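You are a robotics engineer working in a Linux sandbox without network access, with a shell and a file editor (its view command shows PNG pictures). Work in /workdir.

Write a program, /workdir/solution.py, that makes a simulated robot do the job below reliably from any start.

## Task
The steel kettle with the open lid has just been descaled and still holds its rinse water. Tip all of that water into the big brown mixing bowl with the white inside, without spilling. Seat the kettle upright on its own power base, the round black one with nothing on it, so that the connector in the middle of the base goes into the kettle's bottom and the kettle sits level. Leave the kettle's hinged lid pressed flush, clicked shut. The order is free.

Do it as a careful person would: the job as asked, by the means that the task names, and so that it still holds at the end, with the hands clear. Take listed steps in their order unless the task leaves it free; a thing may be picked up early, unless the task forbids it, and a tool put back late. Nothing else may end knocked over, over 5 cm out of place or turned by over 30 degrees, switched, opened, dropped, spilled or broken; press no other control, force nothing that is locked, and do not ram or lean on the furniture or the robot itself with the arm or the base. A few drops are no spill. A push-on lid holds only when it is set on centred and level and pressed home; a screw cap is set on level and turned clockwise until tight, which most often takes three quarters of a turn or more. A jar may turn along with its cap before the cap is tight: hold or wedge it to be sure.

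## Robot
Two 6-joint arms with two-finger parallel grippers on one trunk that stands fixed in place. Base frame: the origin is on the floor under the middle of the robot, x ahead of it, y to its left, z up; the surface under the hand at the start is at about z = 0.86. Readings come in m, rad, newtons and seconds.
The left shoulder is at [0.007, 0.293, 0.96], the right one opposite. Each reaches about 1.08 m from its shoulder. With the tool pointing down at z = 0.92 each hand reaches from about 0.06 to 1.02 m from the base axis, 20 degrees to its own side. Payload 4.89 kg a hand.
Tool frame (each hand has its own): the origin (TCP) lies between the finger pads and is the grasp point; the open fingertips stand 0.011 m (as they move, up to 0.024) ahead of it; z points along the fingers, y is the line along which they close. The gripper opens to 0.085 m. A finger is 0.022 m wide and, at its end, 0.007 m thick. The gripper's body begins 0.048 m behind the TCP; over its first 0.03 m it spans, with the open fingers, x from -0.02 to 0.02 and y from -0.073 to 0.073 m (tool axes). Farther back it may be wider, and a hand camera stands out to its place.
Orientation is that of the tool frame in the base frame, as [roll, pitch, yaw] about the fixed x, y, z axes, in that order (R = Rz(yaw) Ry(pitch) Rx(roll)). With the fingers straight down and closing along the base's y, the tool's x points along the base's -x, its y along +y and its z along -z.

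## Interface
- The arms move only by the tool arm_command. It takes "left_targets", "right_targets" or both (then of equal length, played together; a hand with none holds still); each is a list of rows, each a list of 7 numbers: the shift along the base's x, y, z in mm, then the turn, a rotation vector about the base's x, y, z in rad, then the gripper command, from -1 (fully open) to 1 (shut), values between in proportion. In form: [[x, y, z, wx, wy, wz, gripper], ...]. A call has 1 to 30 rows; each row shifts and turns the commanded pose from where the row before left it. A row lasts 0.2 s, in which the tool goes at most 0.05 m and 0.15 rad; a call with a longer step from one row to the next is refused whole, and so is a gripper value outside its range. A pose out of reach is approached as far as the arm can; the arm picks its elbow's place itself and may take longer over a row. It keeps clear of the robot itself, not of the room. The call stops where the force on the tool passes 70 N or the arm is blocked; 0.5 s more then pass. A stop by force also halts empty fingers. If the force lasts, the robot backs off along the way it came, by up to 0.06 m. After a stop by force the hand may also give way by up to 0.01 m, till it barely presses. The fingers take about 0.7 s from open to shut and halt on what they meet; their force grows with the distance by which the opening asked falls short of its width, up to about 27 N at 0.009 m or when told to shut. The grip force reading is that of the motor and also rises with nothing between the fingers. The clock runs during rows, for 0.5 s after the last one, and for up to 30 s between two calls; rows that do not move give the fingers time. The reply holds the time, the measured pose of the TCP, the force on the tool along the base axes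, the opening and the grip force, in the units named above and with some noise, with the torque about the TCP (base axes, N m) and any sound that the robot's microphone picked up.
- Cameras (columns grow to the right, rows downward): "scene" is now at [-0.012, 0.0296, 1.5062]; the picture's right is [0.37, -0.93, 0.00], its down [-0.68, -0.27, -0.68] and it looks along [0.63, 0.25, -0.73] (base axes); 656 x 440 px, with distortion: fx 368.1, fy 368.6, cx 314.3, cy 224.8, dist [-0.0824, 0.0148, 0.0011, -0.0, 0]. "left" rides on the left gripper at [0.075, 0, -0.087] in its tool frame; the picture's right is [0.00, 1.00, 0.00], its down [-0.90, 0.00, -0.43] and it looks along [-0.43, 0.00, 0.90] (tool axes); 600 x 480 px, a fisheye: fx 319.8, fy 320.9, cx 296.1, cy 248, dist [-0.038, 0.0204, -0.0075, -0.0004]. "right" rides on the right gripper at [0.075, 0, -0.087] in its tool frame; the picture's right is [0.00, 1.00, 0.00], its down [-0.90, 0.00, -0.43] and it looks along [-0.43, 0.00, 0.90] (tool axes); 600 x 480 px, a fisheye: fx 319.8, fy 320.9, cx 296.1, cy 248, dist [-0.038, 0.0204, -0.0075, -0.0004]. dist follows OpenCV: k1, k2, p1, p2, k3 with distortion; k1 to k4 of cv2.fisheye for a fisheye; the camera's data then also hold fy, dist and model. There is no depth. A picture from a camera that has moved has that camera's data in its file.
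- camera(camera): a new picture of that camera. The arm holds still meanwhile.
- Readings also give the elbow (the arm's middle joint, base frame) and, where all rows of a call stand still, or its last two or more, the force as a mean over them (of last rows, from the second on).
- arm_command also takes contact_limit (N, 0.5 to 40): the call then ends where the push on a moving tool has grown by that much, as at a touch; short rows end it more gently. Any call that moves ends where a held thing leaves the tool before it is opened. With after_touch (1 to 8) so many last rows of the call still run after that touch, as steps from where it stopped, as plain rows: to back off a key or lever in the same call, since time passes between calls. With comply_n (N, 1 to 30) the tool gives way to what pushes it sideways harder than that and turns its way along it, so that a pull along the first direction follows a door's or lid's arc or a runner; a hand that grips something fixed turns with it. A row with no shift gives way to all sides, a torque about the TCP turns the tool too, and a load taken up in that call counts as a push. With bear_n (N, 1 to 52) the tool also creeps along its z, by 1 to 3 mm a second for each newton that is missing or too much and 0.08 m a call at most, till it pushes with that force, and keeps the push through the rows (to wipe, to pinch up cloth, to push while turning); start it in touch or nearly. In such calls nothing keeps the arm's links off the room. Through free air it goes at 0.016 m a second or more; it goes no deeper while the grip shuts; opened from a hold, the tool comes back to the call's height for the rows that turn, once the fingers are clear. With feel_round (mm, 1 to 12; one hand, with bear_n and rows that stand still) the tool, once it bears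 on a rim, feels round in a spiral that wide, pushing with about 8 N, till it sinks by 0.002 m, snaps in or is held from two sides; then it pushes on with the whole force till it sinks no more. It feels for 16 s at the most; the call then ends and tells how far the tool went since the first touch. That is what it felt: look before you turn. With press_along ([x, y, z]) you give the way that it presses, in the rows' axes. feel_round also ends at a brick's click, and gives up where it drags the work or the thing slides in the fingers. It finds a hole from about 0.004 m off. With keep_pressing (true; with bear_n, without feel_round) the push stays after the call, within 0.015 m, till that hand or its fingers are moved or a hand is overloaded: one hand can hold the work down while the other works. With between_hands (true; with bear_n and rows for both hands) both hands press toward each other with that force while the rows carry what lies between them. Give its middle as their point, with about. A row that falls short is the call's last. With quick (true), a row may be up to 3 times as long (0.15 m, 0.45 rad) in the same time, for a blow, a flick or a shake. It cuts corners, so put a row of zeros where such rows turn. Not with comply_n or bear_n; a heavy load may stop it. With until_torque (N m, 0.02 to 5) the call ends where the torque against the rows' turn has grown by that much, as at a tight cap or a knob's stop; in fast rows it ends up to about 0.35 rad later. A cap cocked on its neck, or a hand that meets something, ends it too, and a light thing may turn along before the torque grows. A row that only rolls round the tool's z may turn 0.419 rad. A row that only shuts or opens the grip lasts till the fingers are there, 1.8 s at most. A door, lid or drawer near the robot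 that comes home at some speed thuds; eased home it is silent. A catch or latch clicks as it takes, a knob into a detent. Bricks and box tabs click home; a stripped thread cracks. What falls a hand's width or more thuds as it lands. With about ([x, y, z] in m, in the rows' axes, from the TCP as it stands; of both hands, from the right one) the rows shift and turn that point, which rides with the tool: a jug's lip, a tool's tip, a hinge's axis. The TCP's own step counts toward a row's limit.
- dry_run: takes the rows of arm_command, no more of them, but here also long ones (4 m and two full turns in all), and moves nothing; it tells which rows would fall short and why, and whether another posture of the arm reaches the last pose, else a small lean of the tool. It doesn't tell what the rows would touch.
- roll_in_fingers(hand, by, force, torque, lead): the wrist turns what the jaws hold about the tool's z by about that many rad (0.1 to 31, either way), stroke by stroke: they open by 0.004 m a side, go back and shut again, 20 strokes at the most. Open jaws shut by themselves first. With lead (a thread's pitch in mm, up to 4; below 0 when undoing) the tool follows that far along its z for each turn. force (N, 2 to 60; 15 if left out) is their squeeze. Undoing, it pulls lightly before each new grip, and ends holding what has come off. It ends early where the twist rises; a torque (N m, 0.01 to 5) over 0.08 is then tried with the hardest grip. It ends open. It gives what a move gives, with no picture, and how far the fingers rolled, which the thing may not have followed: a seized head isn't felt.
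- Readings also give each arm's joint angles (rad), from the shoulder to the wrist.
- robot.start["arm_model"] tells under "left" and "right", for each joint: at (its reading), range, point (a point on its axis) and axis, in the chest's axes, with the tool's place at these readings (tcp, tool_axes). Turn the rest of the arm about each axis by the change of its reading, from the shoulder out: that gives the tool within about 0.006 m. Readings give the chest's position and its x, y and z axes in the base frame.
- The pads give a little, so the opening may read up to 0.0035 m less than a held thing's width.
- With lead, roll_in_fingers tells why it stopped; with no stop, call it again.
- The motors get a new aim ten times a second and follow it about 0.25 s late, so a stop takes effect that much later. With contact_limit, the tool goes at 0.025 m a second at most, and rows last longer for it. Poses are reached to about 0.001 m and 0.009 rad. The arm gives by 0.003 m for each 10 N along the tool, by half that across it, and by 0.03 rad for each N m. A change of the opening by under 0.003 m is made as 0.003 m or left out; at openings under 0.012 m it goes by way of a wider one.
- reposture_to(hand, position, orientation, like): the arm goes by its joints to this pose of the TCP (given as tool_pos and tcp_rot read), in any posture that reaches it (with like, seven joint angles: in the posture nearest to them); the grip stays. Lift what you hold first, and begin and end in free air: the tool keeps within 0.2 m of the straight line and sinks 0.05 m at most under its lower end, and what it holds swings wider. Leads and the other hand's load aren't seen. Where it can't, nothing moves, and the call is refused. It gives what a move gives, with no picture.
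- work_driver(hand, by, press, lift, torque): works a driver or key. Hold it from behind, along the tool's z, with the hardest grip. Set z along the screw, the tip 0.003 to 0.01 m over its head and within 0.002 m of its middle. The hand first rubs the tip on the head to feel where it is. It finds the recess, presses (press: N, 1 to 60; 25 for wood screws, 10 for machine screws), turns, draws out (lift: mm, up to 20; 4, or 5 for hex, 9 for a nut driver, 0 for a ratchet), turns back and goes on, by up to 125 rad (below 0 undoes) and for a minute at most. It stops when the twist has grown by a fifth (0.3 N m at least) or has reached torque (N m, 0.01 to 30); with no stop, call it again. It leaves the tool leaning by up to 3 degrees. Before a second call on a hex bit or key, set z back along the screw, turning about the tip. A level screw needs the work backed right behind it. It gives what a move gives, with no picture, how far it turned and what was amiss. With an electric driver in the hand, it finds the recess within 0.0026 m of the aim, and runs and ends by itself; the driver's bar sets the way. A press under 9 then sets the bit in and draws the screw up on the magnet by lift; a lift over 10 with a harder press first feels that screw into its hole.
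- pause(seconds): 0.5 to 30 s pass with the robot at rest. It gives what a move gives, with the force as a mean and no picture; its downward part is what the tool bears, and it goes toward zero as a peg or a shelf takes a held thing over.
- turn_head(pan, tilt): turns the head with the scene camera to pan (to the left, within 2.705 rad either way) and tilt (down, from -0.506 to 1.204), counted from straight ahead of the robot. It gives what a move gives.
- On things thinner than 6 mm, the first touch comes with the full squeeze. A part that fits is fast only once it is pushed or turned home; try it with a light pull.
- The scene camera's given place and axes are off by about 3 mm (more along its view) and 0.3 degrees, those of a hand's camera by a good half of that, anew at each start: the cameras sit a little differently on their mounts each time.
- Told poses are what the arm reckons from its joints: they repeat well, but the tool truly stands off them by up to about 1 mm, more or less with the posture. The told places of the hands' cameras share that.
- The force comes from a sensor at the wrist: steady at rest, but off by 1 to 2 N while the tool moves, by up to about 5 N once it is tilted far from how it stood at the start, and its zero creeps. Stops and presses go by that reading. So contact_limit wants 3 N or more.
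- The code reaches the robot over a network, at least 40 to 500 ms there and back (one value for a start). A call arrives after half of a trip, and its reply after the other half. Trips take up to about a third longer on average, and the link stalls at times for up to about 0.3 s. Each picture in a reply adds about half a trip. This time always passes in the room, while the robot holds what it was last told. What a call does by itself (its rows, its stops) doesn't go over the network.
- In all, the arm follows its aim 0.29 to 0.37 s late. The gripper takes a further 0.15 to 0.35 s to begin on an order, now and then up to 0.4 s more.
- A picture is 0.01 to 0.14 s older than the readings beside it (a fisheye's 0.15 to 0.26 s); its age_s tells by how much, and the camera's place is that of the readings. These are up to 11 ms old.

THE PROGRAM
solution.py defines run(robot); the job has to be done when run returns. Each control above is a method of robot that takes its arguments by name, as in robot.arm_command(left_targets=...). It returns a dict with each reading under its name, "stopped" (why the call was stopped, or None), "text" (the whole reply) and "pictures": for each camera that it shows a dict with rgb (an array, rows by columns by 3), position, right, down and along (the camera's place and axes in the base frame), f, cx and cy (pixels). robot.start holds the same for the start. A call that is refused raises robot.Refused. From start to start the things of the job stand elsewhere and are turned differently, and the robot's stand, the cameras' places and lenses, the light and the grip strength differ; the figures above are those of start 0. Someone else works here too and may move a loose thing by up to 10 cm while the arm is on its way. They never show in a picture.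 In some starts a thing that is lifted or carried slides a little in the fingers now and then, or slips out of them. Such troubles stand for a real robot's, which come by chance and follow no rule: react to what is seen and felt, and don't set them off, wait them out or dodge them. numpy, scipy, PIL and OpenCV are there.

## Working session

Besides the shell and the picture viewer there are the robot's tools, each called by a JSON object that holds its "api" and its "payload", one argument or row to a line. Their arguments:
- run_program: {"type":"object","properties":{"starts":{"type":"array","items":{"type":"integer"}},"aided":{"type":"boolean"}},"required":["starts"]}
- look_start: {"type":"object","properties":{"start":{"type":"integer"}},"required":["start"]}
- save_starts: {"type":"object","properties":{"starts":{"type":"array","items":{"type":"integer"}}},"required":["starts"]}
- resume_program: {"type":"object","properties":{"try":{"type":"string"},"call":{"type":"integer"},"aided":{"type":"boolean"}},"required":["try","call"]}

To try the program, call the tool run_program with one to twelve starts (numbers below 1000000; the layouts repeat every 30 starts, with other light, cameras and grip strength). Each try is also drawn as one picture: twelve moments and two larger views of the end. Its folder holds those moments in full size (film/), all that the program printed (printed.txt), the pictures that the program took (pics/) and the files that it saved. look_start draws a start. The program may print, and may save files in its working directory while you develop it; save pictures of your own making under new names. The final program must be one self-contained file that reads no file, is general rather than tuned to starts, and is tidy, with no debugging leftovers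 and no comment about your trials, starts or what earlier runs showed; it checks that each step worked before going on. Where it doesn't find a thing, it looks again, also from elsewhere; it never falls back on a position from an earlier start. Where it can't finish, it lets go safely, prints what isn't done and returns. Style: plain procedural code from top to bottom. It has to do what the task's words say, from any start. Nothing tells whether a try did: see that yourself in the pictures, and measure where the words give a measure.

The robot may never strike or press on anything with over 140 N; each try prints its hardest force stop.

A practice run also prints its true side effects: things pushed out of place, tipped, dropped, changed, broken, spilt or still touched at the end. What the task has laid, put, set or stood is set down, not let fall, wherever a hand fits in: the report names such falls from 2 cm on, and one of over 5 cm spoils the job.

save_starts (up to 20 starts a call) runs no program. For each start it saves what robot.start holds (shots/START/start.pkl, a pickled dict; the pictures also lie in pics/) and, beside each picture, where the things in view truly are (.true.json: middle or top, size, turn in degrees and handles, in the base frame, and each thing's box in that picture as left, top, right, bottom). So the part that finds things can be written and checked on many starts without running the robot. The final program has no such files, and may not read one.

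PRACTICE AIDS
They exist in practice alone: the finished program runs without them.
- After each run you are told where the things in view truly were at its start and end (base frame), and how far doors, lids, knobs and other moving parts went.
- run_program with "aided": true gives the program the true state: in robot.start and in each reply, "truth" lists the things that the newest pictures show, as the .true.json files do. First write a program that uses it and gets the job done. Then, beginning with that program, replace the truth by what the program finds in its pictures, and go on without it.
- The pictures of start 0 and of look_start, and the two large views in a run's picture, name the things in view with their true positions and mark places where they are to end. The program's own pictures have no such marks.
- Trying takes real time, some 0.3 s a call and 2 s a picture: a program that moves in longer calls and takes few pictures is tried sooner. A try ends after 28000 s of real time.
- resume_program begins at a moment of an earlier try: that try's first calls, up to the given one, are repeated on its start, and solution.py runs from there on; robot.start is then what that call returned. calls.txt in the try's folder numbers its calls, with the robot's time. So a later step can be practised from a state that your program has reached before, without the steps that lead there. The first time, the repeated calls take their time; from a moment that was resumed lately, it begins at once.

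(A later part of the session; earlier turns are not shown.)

```bash
cd /workdir/dev; ls; wc -l p0_head.py p1_vision.py p2_steps.py dbg.py; cat mk2.sh; cat p0_head.py p1_vision.py
```

```text
cam.py
dbg.py
e1.py
e2.py
e3.py
e4.py
e5.py
e6.py
kin.py
lib.py
mk.sh
mk2.sh
mont.py
p0_head.py
p1_vision.py
p2_steps.py
park.py
park2.py
plan.py
plan2.py
sil.py
t1.py
t2.py
t3.py
t4.py
t5.py
t6.py
unw.py
vis.py
x1.py
  103 p0_head.py
  306 p1_vision.py
  377 p2_steps.py
   89 dbg.py
  875 total
#!/bin/sh
# mk2.sh [save|log|final] [extra.py]
cd /workdir/dev
case "$1" in
 final) cat p0_head.py p1_vision.py p2_steps.py > ../solution.py;;
 save) (cat p0_head.py p1_vision.py p2_steps.py; echo "SAVE=True"; cat dbg.py $2) > ../solution.py;;
 *) (cat p0_head.py p1_vision.py p2_steps.py; echo "SAVE=False"; cat dbg.py $2) > ../solution.py;;
esac
python3 -c "exec(open('/workdir/solution.py').read())"
"""Shut the kettle's lid, empty the kettle into the mixing bowl and seat it on its base.

The right hand eases the lid shut by its knob. The left hand, which reaches the bowl, pours and
sets the kettle down again. The right hand, which reaches the base, seats it. The kettle is held
with one finger through the handle's loop, so the pads bear its moment with their faces.

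A pose is a 4 x 4 matrix. The kettle's own frame has its origin in the middle of its bottom,
x toward the spout and z up. Lengths are in m; angles are in degrees unless they are joint angles.
"""
from types import SimpleNamespace

import cv2
import numpy as np
from scipy.ndimage import map_coordinates, maximum_filter
from scipy.spatial.transform import Rotation

COUNTER_Z = 0.86
SEARCH_X, SEARCH_Y, SEARCH_CELL = (0.30, 0.96), (-0.60, 0.85), 0.004

BODY_Z = np.array([0.0, 0.019, 0.06, 0.10, 0.14, 0.16, 0.18, 0.20, 0.22])
BODY_R = np.array([0.076, 0.080, 0.0765, 0.0735, 0.070, 0.0675, 0.065, 0.0615, 0.0585])
HANDLE_R = np.array([0.089, 0.100, 0.110, 0.120, 0.1275, 0.129, 0.1275, 0.1255, 0.1235, 0.121, 0.117, 0.109, 0.097, 0.083, 0.070])
HANDLE_Z = np.array([0.052, 0.066, 0.080, 0.094, 0.108, 0.120, 0.134, 0.148, 0.162, 0.176, 0.189, 0.200, 0.206, 0.207, 0.207])
HANDLE_TUBE = 0.0115
PANEL_HALF, PANEL_Z = 40.5, (0.040, 0.190)
FOOT_BAND = 0.019
SWITCH_BEARING, SWITCH_R, SWITCH_HALF, SWITCH_Z = 120.0, (0.100, 0.127), 0.012, 0.025
HINGE = np.array([-0.063, 0.0, 0.219])
LID_R, LID_CUT, LID_OPEN = 0.060, 0.047, 82.0
KNOB = np.array([0.0765, 0.0, 0.0215])
LIP = np.array([0.077, 0.0, 0.22])
BOWL_R, BOWL_H = 0.13, 0.101
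BOWL_WHITE_R = 0.127
BASE_R, BASE_H, BASE_FLOOR = 0.0915, 0.023, 0.0165
FINGER_HOLES = np.array([[-0.0295, 0.0371, 0.0511], [0.0295, 0.0371, 0.0511],
                         [-0.0239, 0.0399, 0.0452], [0.0239, 0.0399, 0.0452]])


# ---------------------------------------------------------------- geometry

def unit(v):
    v = np.asarray(v, float)
    return v / (np.linalg.norm(v, axis=-1, keepdims=True) + 1e-12)


def shift(x=0.0, y=0.0, z=0.0):
    pose = np.eye(4)
    pose[:3, 3] = x, y, z
    return pose


def turn(x=0.0, y=0.0, z=0.0):
    pose = np.eye(4)
    pose[:3, :3] = Rotation.from_rotvec([x, y, z], degrees=True).as_matrix()
    return pose


def turn_about(point, x=0.0, y=0.0, z=0.0):
    return shift(*point) @ turn(x, y, z) @ shift(*-np.asarray(point))


def aim(position, ahead, camera_side):
    """Tool pose with the fingers along ahead and the hand camera toward camera_side."""
    z = unit(ahead)
    y = unit(np.cross(z, camera_side))
    pose = shift(*position)
    pose[:3, :3] = np.column_stack([np.cross(y, z), y, z])
    return pose


def apply(pose, points):
    return np.asarray(points) @ pose[:3, :3].T + pose[:3, 3]


def rotation_between(a, b):
    return Rotation.from_matrix(b[:3, :3] @ a[:3, :3].T).as_rotvec()


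def gap(a, b):
    """Distance and angle between two poses."""
    return np.linalg.norm(a[:3, 3] - b[:3, 3]), np.degrees(np.linalg.norm(rotation_between(a, b)))


def yaw_of(pose):
    return np.degrees(np.arctan2(pose[1, 0], pose[0, 0]))


def tilt_of(pose):
    return np.degrees(np.arccos(np.clip(pose[2, 2], -1, 1)))


def upright(pose, z):
    return shift(pose[0, 3], pose[1, 3], z) @ turn(z=yaw_of(pose))


def ring(radius, z, bearings):
    radius, z, a = np.broadcast_arrays(radius, z, np.radians(bearings))
    return np.stack([radius * np.cos(a), radius * np.sin(a), z], -1)


def lid_frame(angle):
    return shift(*HINGE) @ turn(y=-angle)


# ---------------------------------------------------------------- pictures

def project(picture, points):
    """Pixels of points given in the base frame, and which of them the picture shows."""
    d = points - picture["position"]
    x, y, z = d @ picture["right"], d @ picture["down"], d @ picture["along"]
    k = picture["dist"]
    r = np.hypot(x, y) + 1e-12
    off_axis = np.arctan2(r, z)
    if picture["model"] == "fisheye":
        t = np.minimum(off_axis, 1.2)
        scale = t * (1 + k[0] * t ** 2 + k[1] * t ** 4 + k[2] * t ** 6 + k[3] * t ** 8) / r
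        u, v = x * scale, y * scale
        # The hand's own fingers hide what lies beyond the tool's mid-plane behind their tips.
        ahead, across = 0.902 * z - 0.431 * y, 0.431 * z + 0.902 * y
        hidden = (ahead * 0.075 < across * 0.122) & (np.abs(x) * 0.055 < across * 0.085)
        shown = (off_axis < 1.0) & ~hidden
    else:
        x, y = x / np.maximum(z, 1e-3), y / np.maximum(z, 1e-3)
        r2 = np.minimum(x * x + y * y, 2.0)
        scale = 1 + k[0] * r2 + k[1] * r2 ** 2 + k[4] * r2 ** 3
        u = x * scale + 2 * k[2] * x * y + k[3] * (r2 + 2 * x * x)
        v = y * scale + k[2] * (r2 + 2 * y * y) + 2 * k[3] * x * y
        shown = off_axis < 0.95
    pixels = np.stack([picture["f"] * u + picture["cx"], picture["fy"] * v + picture["cy"]], -1)
    rows, columns = picture["rgb"].shape[:2]
    return pixels, shown & ((pixels > 3) & (pixels < [columns - 4, rows - 4])).all(-1)


def prepare(picture):
    """Add the maps that searching and fitting use, scaled by the counter's own colour."""
    rgb = cv2.GaussianBlur(np.asarray(picture["rgb"], np.float32), (0, 0), 0.8)
    red, green, blue = rgb.transpose(2, 0, 1)
    light = (red + green + blue) / 3
    warmth = (red - blue) / (3 * light + 30)
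    counter = (warmth > 0.11) & (red > 1.12 * green) & (red > 90)
    usual_light, usual_warmth = 130.0, 0.25
    if counter.mean() > 0.02:
        usual_light, usual_warmth = np.median(light[counter]), np.median(warmth[counter])
    light, warmth = light / usual_light, warmth / usual_warmth
    dark = np.clip((0.62 - light) / 0.2, 0, 1)
    orange = np.clip((warmth - 0.45) / 0.25, 0, 1) * (1 - dark)
    white = np.clip((light - 0.75) / 0.25, 0, 1) * (1 - orange)
    return dict(picture, light=light, tint=-blue / (red + 20), dark=dark, orange=orange, white=white)


def sample(image, pixels):
    return map_coordinates(image, [pixels[..., 1], pixels[..., 0]], order=1, mode="nearest")


def camera_axes(picture):
    return np.array([picture["right"], picture["down"], picture["along"]], float)


def mount_error(picture):
    """How far a hand camera sits off its told place, in its own axes, judged by the holes in the open fingers."""
    level = np.log(picture["light"] + 0.1)
    spots = cv2.GaussianBlur(level, (0, 0), 5) - cv2.GaussianBlur(level, (0, 0), 2.5)
    steps = np.linspace(-0.009, 0.009, 73)
    errors = np.stack(np.meshgrid(steps, steps, steps), -1).reshape(-1, 3)
    places = (picture["position"] + (hole - errors) @ camera_axes(picture) for hole in FINGER_HOLES)
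    score = sum(sample(spots, project(picture, points)[0]) for points in places) / len(FINGER_HOLES)
    return errors[score.argmax()] * (score.max() > 0.2)


def search(pictures, template, yaws=(0,), count=4):
    """Best upright poses on the counter for a template of (map name, weight, points) groups."""
    margin = int(0.17 / SEARCH_CELL)
    xs, ys = (np.arange(lo - margin * SEARCH_CELL, hi + margin * SEARCH_CELL, SEARCH_CELL)
              for lo, hi in (SEARCH_X, SEARCH_Y))
    grid = np.stack(np.meshgrid(xs, ys, [COUNTER_Z], indexing="ij"), -1)[:, :, 0]
    nx, ny = len(xs) - 2 * margin, len(ys) - 2 * margin
    layers = {}
    for name, _, points in template:
        for z in points[:, 2]:
            if (name, z) not in layers:
                views = [project(picture, grid + [0, 0, z]) for picture in pictures]
                layers[name, z] = sum(sample(picture[name], pixels) * shown
                                      for picture, (pixels, shown) in zip(pictures, views))
    scores = np.zeros((len(yaws), nx, ny), np.float32)
    for score, yaw in zip(scores, yaws):
        for name, weight, points in template:
            cells = np.round(apply(turn(z=yaw), points)[:, :2] / SEARCH_CELL).astype(int) + margin
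            for (i, j), z in zip(cells, points[:, 2]):
                score += weight / len(points) * layers[name, z][i:i + nx, j:j + ny]
    peaks = np.argwhere(scores == maximum_filter(scores, (5, 15, 15), mode=("wrap", "nearest", "nearest")))
    peaks = peaks[np.argsort(-scores[tuple(peaks.T)])[:count]]
    return [shift(xs[i + margin], ys[j + margin], COUNTER_Z) @ turn(z=yaws[k]) for k, i, j in peaks]


def find_edges(picture, channel, edges, pose, reach):
    """Look across each model edge for the step up to its bright side, within reach pixels."""
    points, along, outward = edges(apply(np.linalg.inv(pose), picture["position"])).transpose(1, 0, 2)
    pixels, shown = project(picture, apply(pose, points))
    tangent = unit(project(picture, apply(pose, points + 0.001 * along))[0] - pixels)
    normal = tangent[:, ::-1] * [1, -1]
    side = project(picture, apply(pose, points + 0.001 * outward))[0] - pixels
    normal *= np.sign((normal * side).sum(1, keepdims=True))
    points, pixels, tangent, normal = points[shown], pixels[shown], tangent[shown], normal[shown]
    steps = np.arange(-reach - 1.5, reach + 1.6, 0.5)
    line = pixels[:, None] + steps[:, None] * normal[:, None]
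    profile = sum(sample(picture[channel], line + s * tangent[:, None]) for s in (-1, 0, 1)) / 3
    slope, steps = profile[:, 4:] - profile[:, :-4], steps[2:-2]
    inner = slope[:, 1:-1]
    crest = (inner >= slope[:, :-2]) & (inner >= slope[:, 2:])
    merit = crest * np.sqrt(np.maximum(inner, 0)) * np.exp(-(steps[1:-1] / reach) ** 2)
    best, each = merit.argmax(1) + 1, np.arange(len(points))
    before, at, after = (slope[each, best + s] for s in (-1, 0, 1))
    offset = steps[best] + np.clip(0.25 * (after - before) / np.maximum(2 * at - before - after, 1e-6), -0.5, 0.5)
    strength = np.clip((at - 0.02) / 0.06, 0, 1) * (merit.max(1) > 0)
    return points, normal, pixels + offset[:, None] * normal, offset, strength


def fit(pictures, channel, edges, pose, freedom, reaches=(10, 7, 5, 3, 3), pivot=np.zeros(3)):
    """Pull a model's edges onto those in the pictures.

    freedom is the leeway along and about the model's own axes through pivot; zero holds that one fixed.
    Returns the pose and the share of the edges in view that were found where the pose puts them.
    """
    freedom = np.asarray(freedom, float)
    free, guess = np.flatnonzero(freedom), pose
    values = np.zeros(6)

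    def pose_at(v):
        return guess @ shift(*(v * freedom)[:3]) @ turn_about(pivot, *(v * freedom)[3:])

    def misses(v):
        return np.concatenate([((project(picture, apply(pose_at(v), points))[0] - seen) * normal).sum(1)
                               for picture, (points, normal, seen, _, _) in zip(pictures, found)])

    for reach in reaches:
        found = [find_edges(picture, channel, edges, pose_at(values), reach) for picture in pictures]
        strength = np.concatenate([f[4] for f in found])
        if len(strength) < 15:
            return guess, 0.0
        for _ in range(3):
            miss = misses(values)
            slopes = np.array([(misses(values + 1e-3 * np.eye(6)[i]) - miss) / 1e-3 for i in free])
            weighted = slopes * strength / (1 + (miss / (0.3 * reach)) ** 2) ** 2
            values[free] -= np.linalg.solve(weighted @ slopes.T + np.eye(len(free)), weighted @ miss + values[free])
    return pose_at(values), float(np.mean(strength * (np.abs(misses(values)) < 1.5)))


# ---------------------------------------------------------------- models

def edge_rows(points, along, outward):
    return np.stack(np.broadcast_arrays(points, along, outward), 1)


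def circle_edges(radius, z, bearings, outward=None):
    radial = ring(1.0, 0.0, bearings)
    return edge_rows(ring(radius, z, bearings), ring(1.0, 0.0, bearings + 90), radial if outward is None else outward)


def body_radius(z):
    return np.interp(z, BODY_Z, BODY_R)


def hidden_by_kettle(eye, points, lid):
    """Which points the kettle's body, handle or lid hides from an eye, all in the kettle's frame."""
    rays = unit(eye - points)
    way = points[:, None] + np.linspace(0.006, 0.26, 64)[:, None] * rays[:, None]
    z = way[..., 2]
    inside = (z > 0) & (z < BODY_Z[-1] - 0.003) & (np.hypot(way[..., 0], way[..., 1]) < body_radius(z) - 0.001)
    tube = ring(HANDLE_R, HANDLE_Z, 180.0)
    inside |= (np.linalg.norm(way[:, :, None] - tube, axis=-1) < HANDLE_TUBE - 0.002).any(-1)
    on_lid = apply(np.linalg.inv(lid_frame(lid)), way) + [HINGE[0], 0, 0]
    inside |= (np.abs(on_lid[..., 2] - 0.002) < 0.003) & (np.hypot(on_lid[..., 0], on_lid[..., 1]) < LID_R - 0.006)
    return inside.any(1)


def lid_edges(lid):
    rows = circle_edges(LID_R, 0.001, np.arange(45, 316, 9))
    if lid:
        cut = edge_rows([[LID_CUT, y, 0.001] for y in np.linspace(-0.03, 0.03, 7)], [0, 1, 0], [1, 0, 0])
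        rows = np.concatenate([rows, cut])
    rows[:, 0, 0] -= HINGE[0]
    rows = rows @ lid_frame(lid)[:3, :3].T
    rows[:, 0] += HINGE
    return rows


def kettle_edges(eye, lid):
    """Outlines of the kettle's dark parts as an eye sees them: (point, tangent, bright side)."""
    up = np.array([0.0, 0.0, 1.0])
    dense = np.arange(0, len(HANDLE_R) - 0.9, 0.5)
    tube = ring(*(np.interp(dense, np.arange(len(v)), v) for v in (HANDLE_R, HANDLE_Z)), 180.0)
    along = unit(np.gradient(tube, axis=0))
    side = unit(np.cross(along, tube - eye))
    parts = [edge_rows(tube + s * HANDLE_TUBE * side, along, s * side) for s in (1, -1)]

    heights = np.linspace(PANEL_Z[0] + 0.004, PANEL_Z[1] - 0.004, 20)
    across = 180 + np.linspace(-PANEL_HALF + 3, PANEL_HALF - 3, 16)
    wall = [circle_edges(body_radius(z), z, across, s * up) for z, s in zip(PANEL_Z, (-1, 1))]
    wall.append(circle_edges(body_radius(FOOT_BAND), FOOT_BAND, np.arange(0, 360, 6), up))
    wall.append(circle_edges(BODY_R[0], 0.0, np.arange(0, 360, 6), -up))
    flare = np.interp(heights, (BODY_Z[1:] + BODY_Z[:-1]) / 2, np.diff(BODY_R) / np.diff(BODY_Z))
    grazing = np.degrees(np.arccos(np.clip(
        (body_radius(heights) + flare * (eye[2] - heights)) / np.hypot(eye[0], eye[1]), -1, 1)))
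    for s in (1, -1):
        bearing = 180 + s * PANEL_HALF
        wall.append(edge_rows(ring(body_radius(heights), heights, bearing), ring(flare, 1.0, bearing),
                              ring(1.0, 0.0, bearing + s * 90)))
        bearing = np.degrees(np.arctan2(eye[1], eye[0])) + s * grazing
        parts.append(edge_rows(ring(body_radius(heights), heights, bearing), ring(flare, 1.0, bearing),
                               ring(1.0, 0.0, bearing)))
    wall = np.concatenate(wall)
    parts.append(wall[(unit(wall[:, 0] * [1, 1, 0]) * unit(eye - wall[:, 0])).sum(1) > 0.1])

    paddle = [edge_rows([[r, s * SWITCH_HALF, SWITCH_Z] for r in np.linspace(*SWITCH_R, 6)[1:-1]], [1, 0, 0], [0, s, 0])
              for s in (1, -1)]
    paddle.append(edge_rows([[SWITCH_R[1], y, SWITCH_Z] for y in (-0.007, 0, 0.007)], [0, 1, 0], [1, 0, 0]))
    parts.append(np.concatenate(paddle) @ turn(z=SWITCH_BEARING)[:3, :3].T)

    if lid and eye[2] > BODY_Z[-1] + 0.05:
        parts.append(circle_edges(BODY_R[-1] - 0.002, BODY_Z[-1], np.arange(45, 316, 9)))
    rows = np.concatenate(parts + [lid_edges(lid)])
    return rows[~hidden_by_kettle(eye, rows[:, 0], lid)]


def kettle_template():
    around = np.arange(0, 360, 30)
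    tube = ring(HANDLE_R[::2], HANDLE_Z[::2], 180.0)
    beside = np.concatenate([tube + [-0.012, s * 0.028, 0] for s in (1, -1)])
    switch = ring(np.mean(SWITCH_R), SWITCH_Z, np.array([SWITCH_BEARING]))
    return [("dark", 2.0, np.concatenate([ring(r, BODY_Z[-1], around) for r in (0.025, 0.047)])),
            ("dark", -1.5, ring(0.08, BODY_Z[-1], np.arange(-120, 121, 20))),
            ("dark", 1.5, tube),
            ("dark", -1.0, beside),
            ("dark", 0.4, switch),
            ("orange", 1.0, ring(0.11, 0.0, around))]


def bowl_edges(eye):
    return circle_edges(BOWL_WHITE_R, BOWL_H, np.arange(0, 360, 5))


def bowl_template():
    around = np.arange(0, 360, 15)
    return [("white", 1.0, ring(BOWL_R - 0.018, BOWL_H, around)),
            ("white", 0.3, ring(BOWL_R / 2, BOWL_H, around)),
            ("orange", 1.0, ring(BOWL_R + 0.012, BOWL_H, around))]


def base_edges(eye):
    """The base's outline: the top of its rim on the far side, its foot on the near side."""
    bearings = np.arange(0, 360, 4)
    facing = (ring(1.0, 0.0, bearings) * unit((eye - ring(BASE_R, 0.0, bearings)) * [1, 1, 0])).sum(1)
    return circle_edges(BASE_R, np.where(facing < 0, BASE_H, 0.0), bearings)


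def base_template():
    around = np.arange(0, 360, 15)
    return [("dark", 1.0, np.concatenate([ring(r, BASE_H, around) for r in (0.03, 0.06, 0.082)])),
            ("orange", 0.5, ring(BASE_R + 0.015, BASE_H, around)),
            ("orange", 0.5, ring(BASE_R + 0.015, 0.0, around))]


SLIDING = (0.03, 0.03, 0, 0, 0, 0)
STANDING = (0.03, 0.03, 0, 0, 0, 15)
IN_HAND = (0.001, 0.005, 0.01, 5, 3, 5)
LOOSE = (0.01, 0.01, 0.01, 6, 6, 6)


def best(matches):
    return max(matches, key=lambda match: match[1])


def fit_kettle(pictures, pose, lid, freedom=STANDING, **options):
    return fit(pictures, "light", lambda eye: kettle_edges(eye, lid), pose, freedom, **options)


def fit_bowl(pictures, pose):
    return fit(pictures, "tint", bowl_edges, pose, SLIDING, (6, 4, 3, 3))


def fit_base(pictures, pose):
    return fit(pictures, "light", base_edges, pose, SLIDING, (6, 4, 3, 3))


def detect_kettle(pictures):
    return best(fit_kettle(pictures, guess, lid, reaches=(6, 4, 3, 3))
                for guess in search(pictures, kettle_template(), np.arange(0, 360, 10), 3) for lid in (LID_OPEN, 0.0))


def detect_bowl(pictures):
    return best(fit_bowl(pictures, guess) for guess in search(pictures, bowl_template()))


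def detect_base(pictures):
    return best(fit_base(pictures, guess) for guess in search(pictures, base_template()))


def lid_match(picture, kettle, lid):
    """Share of the outline of the lid's outer half that a picture shows at this angle."""
    rows = lid_edges(lid)
    rows = rows[np.linalg.norm(rows[:, 0] - HINGE, axis=1) > 1.4 * LID_R]
    _, _, _, offset, strength = find_edges(picture, "light", lambda eye: rows, kettle, 6)
    return float(np.sum(strength * np.exp(-(offset / 4) ** 2))) / len(rows)


def lid_angle(picture, kettle):
    """The angle at which the lid stands up from the kettle, or zero where it does not."""
    angle, quality = best((lid, lid_match(picture, kettle, lid)) for lid in np.arange(LID_OPEN, 10, -2))
    return angle if quality > 0.5 else 0.0
```

```bash
cd /workdir/dev; cat p2_steps.py; cat dbg.py
```

```text
# ---------------------------------------------------------------- arms

GRIP_POINT = np.array([-0.1256, 0.0, 0.143])
GRASP = shift(*GRIP_POINT) @ turn(y=7.5) @ aim((0, 0, 0), (0, -1, -1), (0, 1, 0))
OPEN, SHUT, HELD_WIDTH = 0.042, 0.0, (0.017, 0.036)
EMPTY_WEIGHT = 8.9
TRAVEL_X, TRAVEL_Z = 0.40, 1.28
# Each hand's way from over the counter to its rest. The right arm folds back to make room for the left wrist.
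PARK = {"left": [aim((0.32, 0.42, 1.30), (0, 0, -1), (-1, 0, 0))],
        "right": [aim(place, (0, 0, -1), (0, 1, 0)) for place in ((0.20, -0.74, 1.25), (-0.34, -0.76, 1.22))]}
HEAD_VIEWS = [(0.1, 0.8), (0.55, 0.8), (-0.3, 0.75), (0.1, 1.05)]
LOOKOUTS = [("right", aim((0.40, -0.22, TRAVEL_Z), (1, 0, -2), (-1, 0, 0))),
            ("left", aim((0.40, 0.10, TRAVEL_Z), (1, 0, -2), (-1, 0, 0))),
            ("left", aim((0.40, 0.50, TRAVEL_Z), (1, 0, -2), (-1, 0, 0)))]
SURE = 0.42
CARRY_TILT, POUR_TILT = 35, 125


class Trouble(Exception):
    """A step cannot go on as planned."""


def tool_pose(job, hand):
    pose = shift(*job.reading[hand + "_tool_pos"])
    pose[:3, :3] = Rotation.from_euler("xyz", job.reading[hand + "_tcp_rot"]).as_matrix()
    return pose


def play(job, hand, steps, **options):
    """Play rows of shifts and turns with the present grip; tell whether they ran without a stop."""
    rows = [[*map(float, step), 1 - 2 * job.opening[hand] / 0.085] for step in steps]
    for first in range(0, len(rows), 30):
        job.reading = job.robot.arm_command(**{hand + "_targets": rows[first:first + 30]}, **options)
        job.clicks += "heard: click" in job.reading["text"]
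        if job.reading["stopped"]:
            return False
    return True


def move(job, hand, poses, step=0.035, swing=6.0, **options):
    """Take a hand through poses, by at most step and swing a row; tell whether it got there."""
    steps, last = [], tool_pose(job, hand)
    for pose in poses:
        distance, angle = gap(last, pose)
        count = int(max(distance / step, angle / swing)) + 1
        steps += [np.r_[1000 * (pose[:3, 3] - last[:3, 3]), rotation_between(last, pose)] / count] * count
        last = pose
    if not play(job, hand, steps, **options):
        return False
    distance, angle = gap(tool_pose(job, hand), last)
    return distance < 0.01 and angle < 4


def go(job, hand, poses, **options):
    if not move(job, hand, poses, **options):
        raise Trouble(f"the {hand} hand did not get where it was sent")


def set_fingers(job, hand, opening):
    job.opening[hand] = opening
    play(job, hand, np.zeros((6, 6)))


def holds(job, hand):
    return job.opening[hand] == SHUT and HELD_WIDTH[0] < job.reading[hand + "_opening"] < HELD_WIDTH[1]


def weigh(job, hand, seconds=0.8):
    job.reading = job.robot.pause(seconds=seconds)
    return -job.reading[hand + "_contact_force"][2]


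def gate(hand, pose):
    """The pose above all that stands on the counter, and before the wall cabinets, that leads to a pose."""
    above = PARK[hand][0].copy()
    y = max(pose[1, 3], -0.12) if hand == "left" else min(pose[1, 3], -0.12)
    above[:3, 3] = np.clip(pose[0, 3] - 0.06, TRAVEL_X - 0.04, TRAVEL_X), y, TRAVEL_Z
    return above


def travel(job, hand, pose):
    parked = gap(tool_pose(job, hand), PARK[hand][-1])[0] < 0.02
    go(job, hand, (PARK[hand][::-1] if parked else []) + [gate(hand, pose), pose])


def park(job, hand):
    """Draw an empty hand back along its fingers, then up and aside."""
    tool = tool_pose(job, hand)
    if gap(tool, PARK[hand][-1])[0] < 0.02:
        return
    if tool[2, 3] < TRAVEL_Z - 0.1:
        tool = tool @ shift(z=-0.07)
        move(job, hand, [tool, shift(z=max(TRAVEL_Z - 0.11 - tool[2, 3], 0)) @ tool], step=0.02)
    go(job, hand, [gate(hand, tool)] + PARK[hand])


# ---------------------------------------------------------------- looking

def look(job, camera):
    job.reading = job.robot.pause(seconds=0.5)
    picture = prepare(job.robot.camera(camera=camera)["pictures"][camera])
    picture["position"] = picture["position"] + job.mount[camera] @ camera_axes(picture)
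    return picture


def find(job, name, detect):
    """Search the counter with the head's camera and, failing that, with those of the parked hands."""
    for pan, tilt in HEAD_VIEWS:
        job.robot.turn_head(pan=pan, tilt=tilt)
        pose, quality = detect([look(job, "scene")])
        if quality > SURE:
            return pose
    for hand, lookout in LOOKOUTS:
        travel(job, hand, lookout)
        pose, quality = detect([look(job, hand)])
        park(job, hand)
        if quality > SURE:
            return pose
    raise Trouble(f"the {name} is not to be seen")


def track_kettle(job, hand):
    """Correct the standing kettle's pose from close by."""
    picture = look(job, hand)
    pose, quality = fit_kettle([picture], job.kettle, job.lid, reaches=(20, 14, 10, 7, 5, 3, 3))
    if quality < SURE or gap(pose, job.kettle)[0] > 0.025:
        raise Trouble("the kettle is not where it was")
    job.kettle = pose
    return picture


def track_hold(job, hand):
    """Measure where the fingers hold the kettle, and return the kettle's pose."""
    picture = look(job, hand)
    tool = tool_pose(job, hand)
    guess = tool @ np.linalg.inv(job.hold)
    slips = [shift(y=y, z=z) @ turn_about(GRIP_POINT, *angles) for y, z in ((0, 0), (0, -0.015), (-0.008, -0.008))
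             for angles in np.vstack([np.zeros(3), 8 * np.eye(3), -8 * np.eye(3)])]
    for guesses in (slips[:1], slips):
        pose, quality = best(fit_kettle([picture], guess @ slip, job.lid, IN_HAND, pivot=GRIP_POINT,
                                        reaches=(20, 14, 10, 7, 5, 3, 3)) for slip in guesses)
        if quality > SURE:
            job.hold = np.linalg.inv(pose) @ tool
            return pose
    raise Trouble("the kettle is not seen in the hand")


# ---------------------------------------------------------------- holding the kettle

def take_kettle(job, hand):
    """Put one finger through the handle's loop and grip."""
    job.opening[hand] = OPEN
    travel(job, hand, job.kettle @ aim((GRIP_POINT[0], 0.10, 0.35), (-0.6, -1, -3), (0, 1, 0)))
    track_kettle(job, hand)
    go(job, hand, [job.kettle @ shift(y=0.08, z=0.02) @ GRASP], step=0.025)
    track_kettle(job, hand)
    go(job, hand, [job.kettle @ shift(y=0.045) @ GRASP, job.kettle @ GRASP], step=0.005, contact_limit=7)
    track_kettle(job, hand)
    if gap(tool_pose(job, hand), job.kettle @ GRASP)[0] > 0.007:
        raise Trouble("the handle is not between the fingers")
    set_fingers(job, hand, SHUT)
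    if not holds(job, hand):
        raise Trouble("the fingers missed the handle")
    job.hold, job.carrier = GRASP, hand


def carry(job, hand, poses, step=0.02, swing=3.0):
    """Take the held kettle through poses of its own."""
    arrived = move(job, hand, [pose @ job.hold for pose in poses], step, swing)
    if not holds(job, hand):
        raise Trouble("the kettle has left the fingers")
    if not arrived:
        raise Trouble("the kettle did not get where it was to go")


def lower(job, hand, pose):
    """Lower the held kettle toward a pose until something bears it; tell whether something does."""
    move(job, hand, [shift(z=-0.012) @ pose @ job.hold], step=0.002, contact_limit=6)
    return bool(job.reading["stopped"])


def let_go(job, hand):
    set_fingers(job, hand, OPEN)
    job.carrier = None


def put_back(job, hand):
    """Set the kettle down where it was taken from, and return its weight."""
    held = tool_pose(job, hand) @ np.linalg.inv(job.hold)
    above = shift(z=0.03) @ job.kettle
    carry(job, hand, [*job.way_back[::-1], above] if gap(held, above)[0] > 0.04 else [above])
    job.way_back = []
    track_hold(job, hand)
    carry(job, hand, [shift(z=0.012) @ job.kettle])
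    weight = weigh(job, hand)
    lower(job, hand, job.kettle)
    let_go(job, hand)
    return weight - weigh(job, hand)


# ---------------------------------------------------------------- the lid

def at_knob(lid, back=0.0):
    """Tool pose, in the kettle's frame, with the fingertips around the knob of a lid at that angle."""
    pitch = np.interp(lid, (0, LID_OPEN), (75, 25))
    return (shift(*apply(lid_frame(lid), KNOB)) @ turn(y=pitch) @ aim((0, 0, 0), (1, 0, 0), (0, 0, 1))
            @ shift(z=-0.009 - back))


def shut_lid(job):
    job.kettle = find(job, "kettle", detect_kettle)
    job.opening["right"] = OPEN
    view = shift(z=0.05) @ at_knob(LID_OPEN, 0.13)
    travel(job, "right", job.kettle @ view)
    job.lid = lid_angle(track_kettle(job, "right"), job.kettle)
    go(job, "right", [job.kettle @ at_knob(job.lid, 0.06)], step=0.02)
    track_kettle(job, "right")
    go(job, "right", [job.kettle @ at_knob(job.lid)], step=0.005, contact_limit=6)
    set_fingers(job, "right", SHUT)
    if not holds(job, "right"):
        raise Trouble("the fingers missed the lid's knob")

    clicks = job.clicks
    move(job, "right", [job.kettle @ at_knob(lid) for lid in np.arange(job.lid, 8, -5)] or [tool_pose(job, "right")], step=0.008)
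    move(job, "right", [job.kettle @ at_knob(lid) for lid in (4, 0, -5)], step=0.002, contact_limit=14)
    flush = job.reading["stopped"] and gap(tool_pose(job, "right"), job.kettle @ at_knob(0))[0] < 0.005
    set_fingers(job, "right", OPEN)
    go(job, "right", [tool_pose(job, "right") @ shift(z=-0.06), job.kettle @ view], step=0.02)
    job.lid = 0.0
    job.lid = lid_angle(track_kettle(job, "right"), job.kettle)
    if job.lid or not (job.clicks > clicks or flush):
        raise Trouble("the lid has not caught")
    park(job, "right")


# ---------------------------------------------------------------- the water

def over_bowl(bowl, tilt):
    """Kettle pose with the lip a little short of the bowl's middle and the wall just clear of its rim."""
    x, y = bowl[:2, 3]
    yaw = np.degrees(np.arctan2(y - 0.42, x - 0.06)) + 45
    short = 0.035
    height = BOWL_H + 0.03 + np.clip((BOWL_R - short) / np.tan(np.radians(tilt)), 0, 0.18)
    return shift(x, y, COUNTER_Z + height) @ turn(z=yaw) @ shift(x=-short) @ turn(y=tilt) @ shift(*-LIP)


def watch_bowl(job, bowl):
    """Look with the right hand's camera until the bowl is seen to stand under the spout."""
    for _ in range(4):
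        picture = look(job, "right")
        seen, quality = best([fit_bowl([picture], bowl), detect_bowl([picture])])
        if quality < 0.3:
            raise Trouble("the bowl is not where it was")
        if gap(seen, bowl)[0] < 0.02:
            return bowl
        bowl = seen
        carry(job, "left", [over_bowl(bowl, CARRY_TILT)])
    raise Trouble("the bowl does not stay in place")


def empty_kettle(job):
    job.kettle = find(job, "kettle", detect_kettle)
    bowl = find(job, "bowl", detect_bowl)
    take_kettle(job, "left")

    # Tipped over its foot first, the full kettle hangs nearer under the fingers and stays put in them.
    tipped = [shift(z=0.0002 * tilt) @ job.kettle @ turn_about((BODY_R[0], 0, 0), y=tilt) for tilt in range(5, 26, 5)]
    raised = shift(z=0.18) @ job.kettle @ turn(y=CARRY_TILT)
    carry(job, "left", [*tipped, shift(z=0.015) @ tipped[-1]], step=0.008)
    track_hold(job, "left")
    job.way_back = [raised]
    carry(job, "left", [raised, over_bowl(bowl, CARRY_TILT)])

    watch = np.array([0.56, max(bowl[1, 3] - 0.62, -0.30), 1.24])
    travel(job, "right", aim(watch, bowl[:3, 3] + [0, 0, 0.25] - watch, (0, 0, 1)))
    track_hold(job, "left")
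    bowl = watch_bowl(job, bowl)
    job.way_back = [raised, over_bowl(bowl, CARRY_TILT)]
    carry(job, "left", [over_bowl(bowl, tilt) for tilt in range(CARRY_TILT + 5, 56, 5)])
    track_hold(job, "left")
    carry(job, "left", [over_bowl(bowl, tilt) for tilt in range(60, POUR_TILT + 1, 5)], swing=1.05)
    load = weigh(job, "left", 1.5)
    for _ in range(10):
        before, load = load, weigh(job, "left", 2.0)
        if before - load < 0.1:
            break
    carry(job, "left", [over_bowl(bowl, tilt) for tilt in range(POUR_TILT - 10, CARRY_TILT - 1, -10)])

    park(job, "right")
    weight = put_back(job, "left")
    park(job, "left")
    if weight > EMPTY_WEIGHT + 0.7:
        raise Trouble("the kettle still holds water")


# ---------------------------------------------------------------- the base

def track_base(job, base):
    picture = look(job, "right")
    base, quality = fit_base([picture], base)
    if quality < SURE:
        raise Trouble("the base is not where it was")
    return base


def seat_kettle(job):
    job.kettle = find(job, "kettle", detect_kettle)
    base = find(job, "base", detect_base)
    travel(job, "right", base @ aim((-0.17, -0.06, 0.27), (1, 0.1, -1.2), (-1, 0, 0)))
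    base = track_base(job, base)
    job.robot.turn_head(pan=-0.3, tilt=0.75)
    from_head, _ = fit_base([look(job, "scene")], base)
    take_kettle(job, "right")

    seated = shift(z=BASE_FLOOR) @ base @ turn(z=100)
    job.way_back = [shift(z=0.06) @ job.kettle]
    carry(job, "right", job.way_back, step=0.01)
    track_hold(job, "right")
    job.way_back.append(shift(x=-0.21, z=0.04) @ seated)
    carry(job, "right", [job.way_back[-1], shift(z=0.035) @ seated])
    job.way_back.append(shift(z=0.035) @ seated)
    for _ in range(3):
        track_hold(job, "right")
        carry(job, "right", [shift(z=0.018) @ seated], step=0.008)
        seen, quality = fit_base([look(job, "scene")], from_head)
        if quality < 0.3 or gap(seen, from_head)[0] > 0.006:
            raise Trouble("the base is not where it was")
        if gap(track_hold(job, "right"), shift(z=0.018) @ seated)[0] > 0.003:
            continue
        if lower(job, "right", seated):
            break
    else:
        raise Trouble("the kettle does not come to rest on the base")
    job.kettle = upright(track_hold(job, "right"), seated[2, 3])
    job.way_back = []
    let_go(job, "right")
    go(job, "right", [job.kettle @ shift(y=0.08, z=0.02) @ GRASP], step=0.015)
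    track_kettle(job, "right")
    park(job, "right")
    if gap(job.kettle, seated)[0] > 0.005:
        raise Trouble("the kettle is not centred on the base")


# ---------------------------------------------------------------- the job

def withdraw(job):
    """Set down what is held, let go and park both hands."""
    if job.carrier != "right":
        set_fingers(job, "right", OPEN)
        park(job, "right")
    if job.carrier and holds(job, job.carrier):
        put_back(job, job.carrier)
    for hand in PARK:
        let_go(job, hand)
        park(job, hand)


def run(robot):
    job = SimpleNamespace(robot=robot, reading=robot.start, opening={"left": OPEN, "right": OPEN}, clicks=0,
                          kettle=None, lid=LID_OPEN, hold=GRASP, carrier=None, way_back=[], mount={"scene": np.zeros(3)})
    for hand in PARK:
        job.mount[hand] = mount_error(prepare(robot.start["pictures"][hand]))
        park(job, hand)
    undone = []
    for name, step in (("shut the lid", shut_lid), ("empty the kettle", empty_kettle), ("seat the kettle", seat_kettle)):
        for _ in range(2):
            try:
                step(job)
                break
            except (Trouble, robot.Refused) as trouble:
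                print(f"Trying to {name}: {trouble}.")
                withdraw(job)
        else:
            undone.append(name)
    print("Not done: " + ", ".join(undone) if undone else "Done.")


# ======== development wrappers (not part of the final program)
import pickle, sys
np.set_printoptions(suppress=True, linewidth=220, precision=1)
D = SimpleNamespace(n=0, T={}, job=None)
def _ktruth(T):
    if 'electric kettle' not in T or 'kettle lid' not in T: return None
    k=T['electric kettle']; l=T['kettle lid']
    A=[[-0.0325,0,0.11],[-0.126,0,0.14],[-0.063,0,0.219]]; B=[k['centre'],k['handles'][0],l['pivot']]
    if 'kettle switch' in T: A.append([-0.037,0.064,0.022]); B.append(T['kettle switch']['pivot'])
    A=np.array(A);B=np.array(B)
    R=Rotation.align_vectors(B-B.mean(0),A-A.mean(0))[0].as_matrix()
    P=np.eye(4); P[:3,:3]=R; P[:3,3]=B.mean(0)-R@A.mean(0); return P
def _diff(a,b): return np.r_[(b[:3,3]-a[:3,3])*1000,np.degrees(rotation_between(a,b))]
def _who(n=2):
    f=sys._getframe(n); out=[]
    while f and f.f_code.co_name not in ('run','_run'):
        if not f.f_code.co_name.startswith(('_w','<')): out.append(f"{f.f_code.co_name}:{f.f_lineno}")
        f=f.f_back
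    return '<'.join(out[:3])
class _Robot:
    def __init__(s,r): s.r=r; s.start=r.start; s.Refused=r.Refused; s.calls=0
    def __getattr__(s,name):
        def call(**kw):
            out=getattr(s.r,name)(**kw); s.calls+=1
            if name=='camera': D.T={t['name']:t for t in out.get('truth',[])}; D.raw=out
            elif name=='arm_command':
                h='left' if 'left_targets' in kw else 'right'
                ex=[l[:200] for l in out['text'].split('\n') if not l.startswith(('time','left_','right_','chest','head')) and 'joints allow' not in l and not l.startswith('stopped in')]
                if out['stopped'] or ex: print(f"  [{s.calls}] t={out['time']:.0f}",_who(2),h,out[h+'_tool_pos'],'F',out[h+'_contact_force'],'o',out[h+'_opening'],(out['stopped'] or '')[:110],ex)
            return out
        return call
_look=look
def _wlook(job,camera):
    p=_look(job,camera); D.n+=1; D.job=job
    if SAVE:
        keep={k:p[k] for k in ('rgb','position','right','down','along','f','fy','cx','cy','dist','model')}
        pickle.dump(dict(pic=keep,T=D.T,who=_who(),cam=camera,r={k:v for k,v in job.reading.items() if k not in('pictures',)},kettle=job.kettle,hold=job.hold,lid=job.lid),open(f'snap{D.n:02d}_{camera}.pkl','wb'))
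    return p
look=_wlook
_best=best
def _wbest(m):
    r=_best(m); D.q=r[1]; return r
best=_wbest
_fit=fit
def _wfit(*a,**k):
    r=_fit(*a,**k); D.q=r[1]; return r
fit=_wfit
def _head(): return f"#{D.n:02d} [{D.job.robot.calls}] t={D.job.reading['time']:.0f}"
_tk=track_kettle
def _wtk(job,hand):
    before=job.kettle
    try: return _tk(job,hand)
    finally:
        K=_ktruth(D.T); print(_head(),'kettle',hand,f'q {D.q:.2f}','moved',_diff(before,job.kettle)[[0,1,5]],'err',None if K is None else _diff(K,job.kettle),'lid',D.T.get('kettle lid',{}).get('now'))
track_kettle=_wtk
_th=track_hold
def _wth(job,hand):
    try: return _th(job,hand)
    finally:
        K=_ktruth(D.T); tool=tool_pose(job,hand); P=tool@np.linalg.inv(job.hold); r=job.reading
        slip=np.r_[(job.hold[:3,3]-GRASP[:3,3])*1000,np.degrees(rotation_between(job.hold,GRASP))]
        print(_head(),'hold',hand,f'q {D.q:.2f}','slip',slip,'at',np.round(P[:3,3]*1000,1),f'tilt {tilt_of(P):.1f}','err',None if K is None else _diff(K,P),'o',r[hand+'_opening'],r[hand+'_finger_force'],'Fz',r[hand+'_contact_force'][2])
track_hold=_wth
_la=lid_angle
def _wla(p,k):
    a=_la(p,k); print('    lid',a,f'q {D.q:.2f}'); return a
lid_angle=_wla
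_find=find
def _wfind(job,name,detect):
    p=_find(job,name,detect); t=D.T.get({'kettle':'electric kettle','bowl':'mixing bowl','base':'kettle base'}[name])
    print(_head(),'find',name,np.round(p[:2,3]*1000),f'yaw {yaw_of(p):.1f} q {D.q:.2f}','true',t and t.get('centre',t.get('top'))); return p
find=_wfind
def _wrapfit(f,name,key):
    def _w(pictures,pose):
        r=f(pictures,pose)
        if sys._getframe(1).f_code.co_name!='<genexpr>':
            t=D.T.get(key); print(_head(),name,pictures[0]['model'],np.round(r[0][:2,3]*1000,1),f'q {r[1]:.2f}','true',t and t.get('centre',t.get('top')))
        return r
    return _w
fit_base=_wrapfit(fit_base,'base','kettle base'); fit_bowl=_wrapfit(fit_bowl,'bowl','mixing bowl')
_weigh=weigh
def _wweigh(job,hand,*a):
    w=_weigh(job,hand,*a); print(f"    weigh {w:.2f} t={job.reading['time']:.0f}",_who()); return w
weigh=_wweigh
_run=run
def run(robot):
    _run(_Robot(robot))
```

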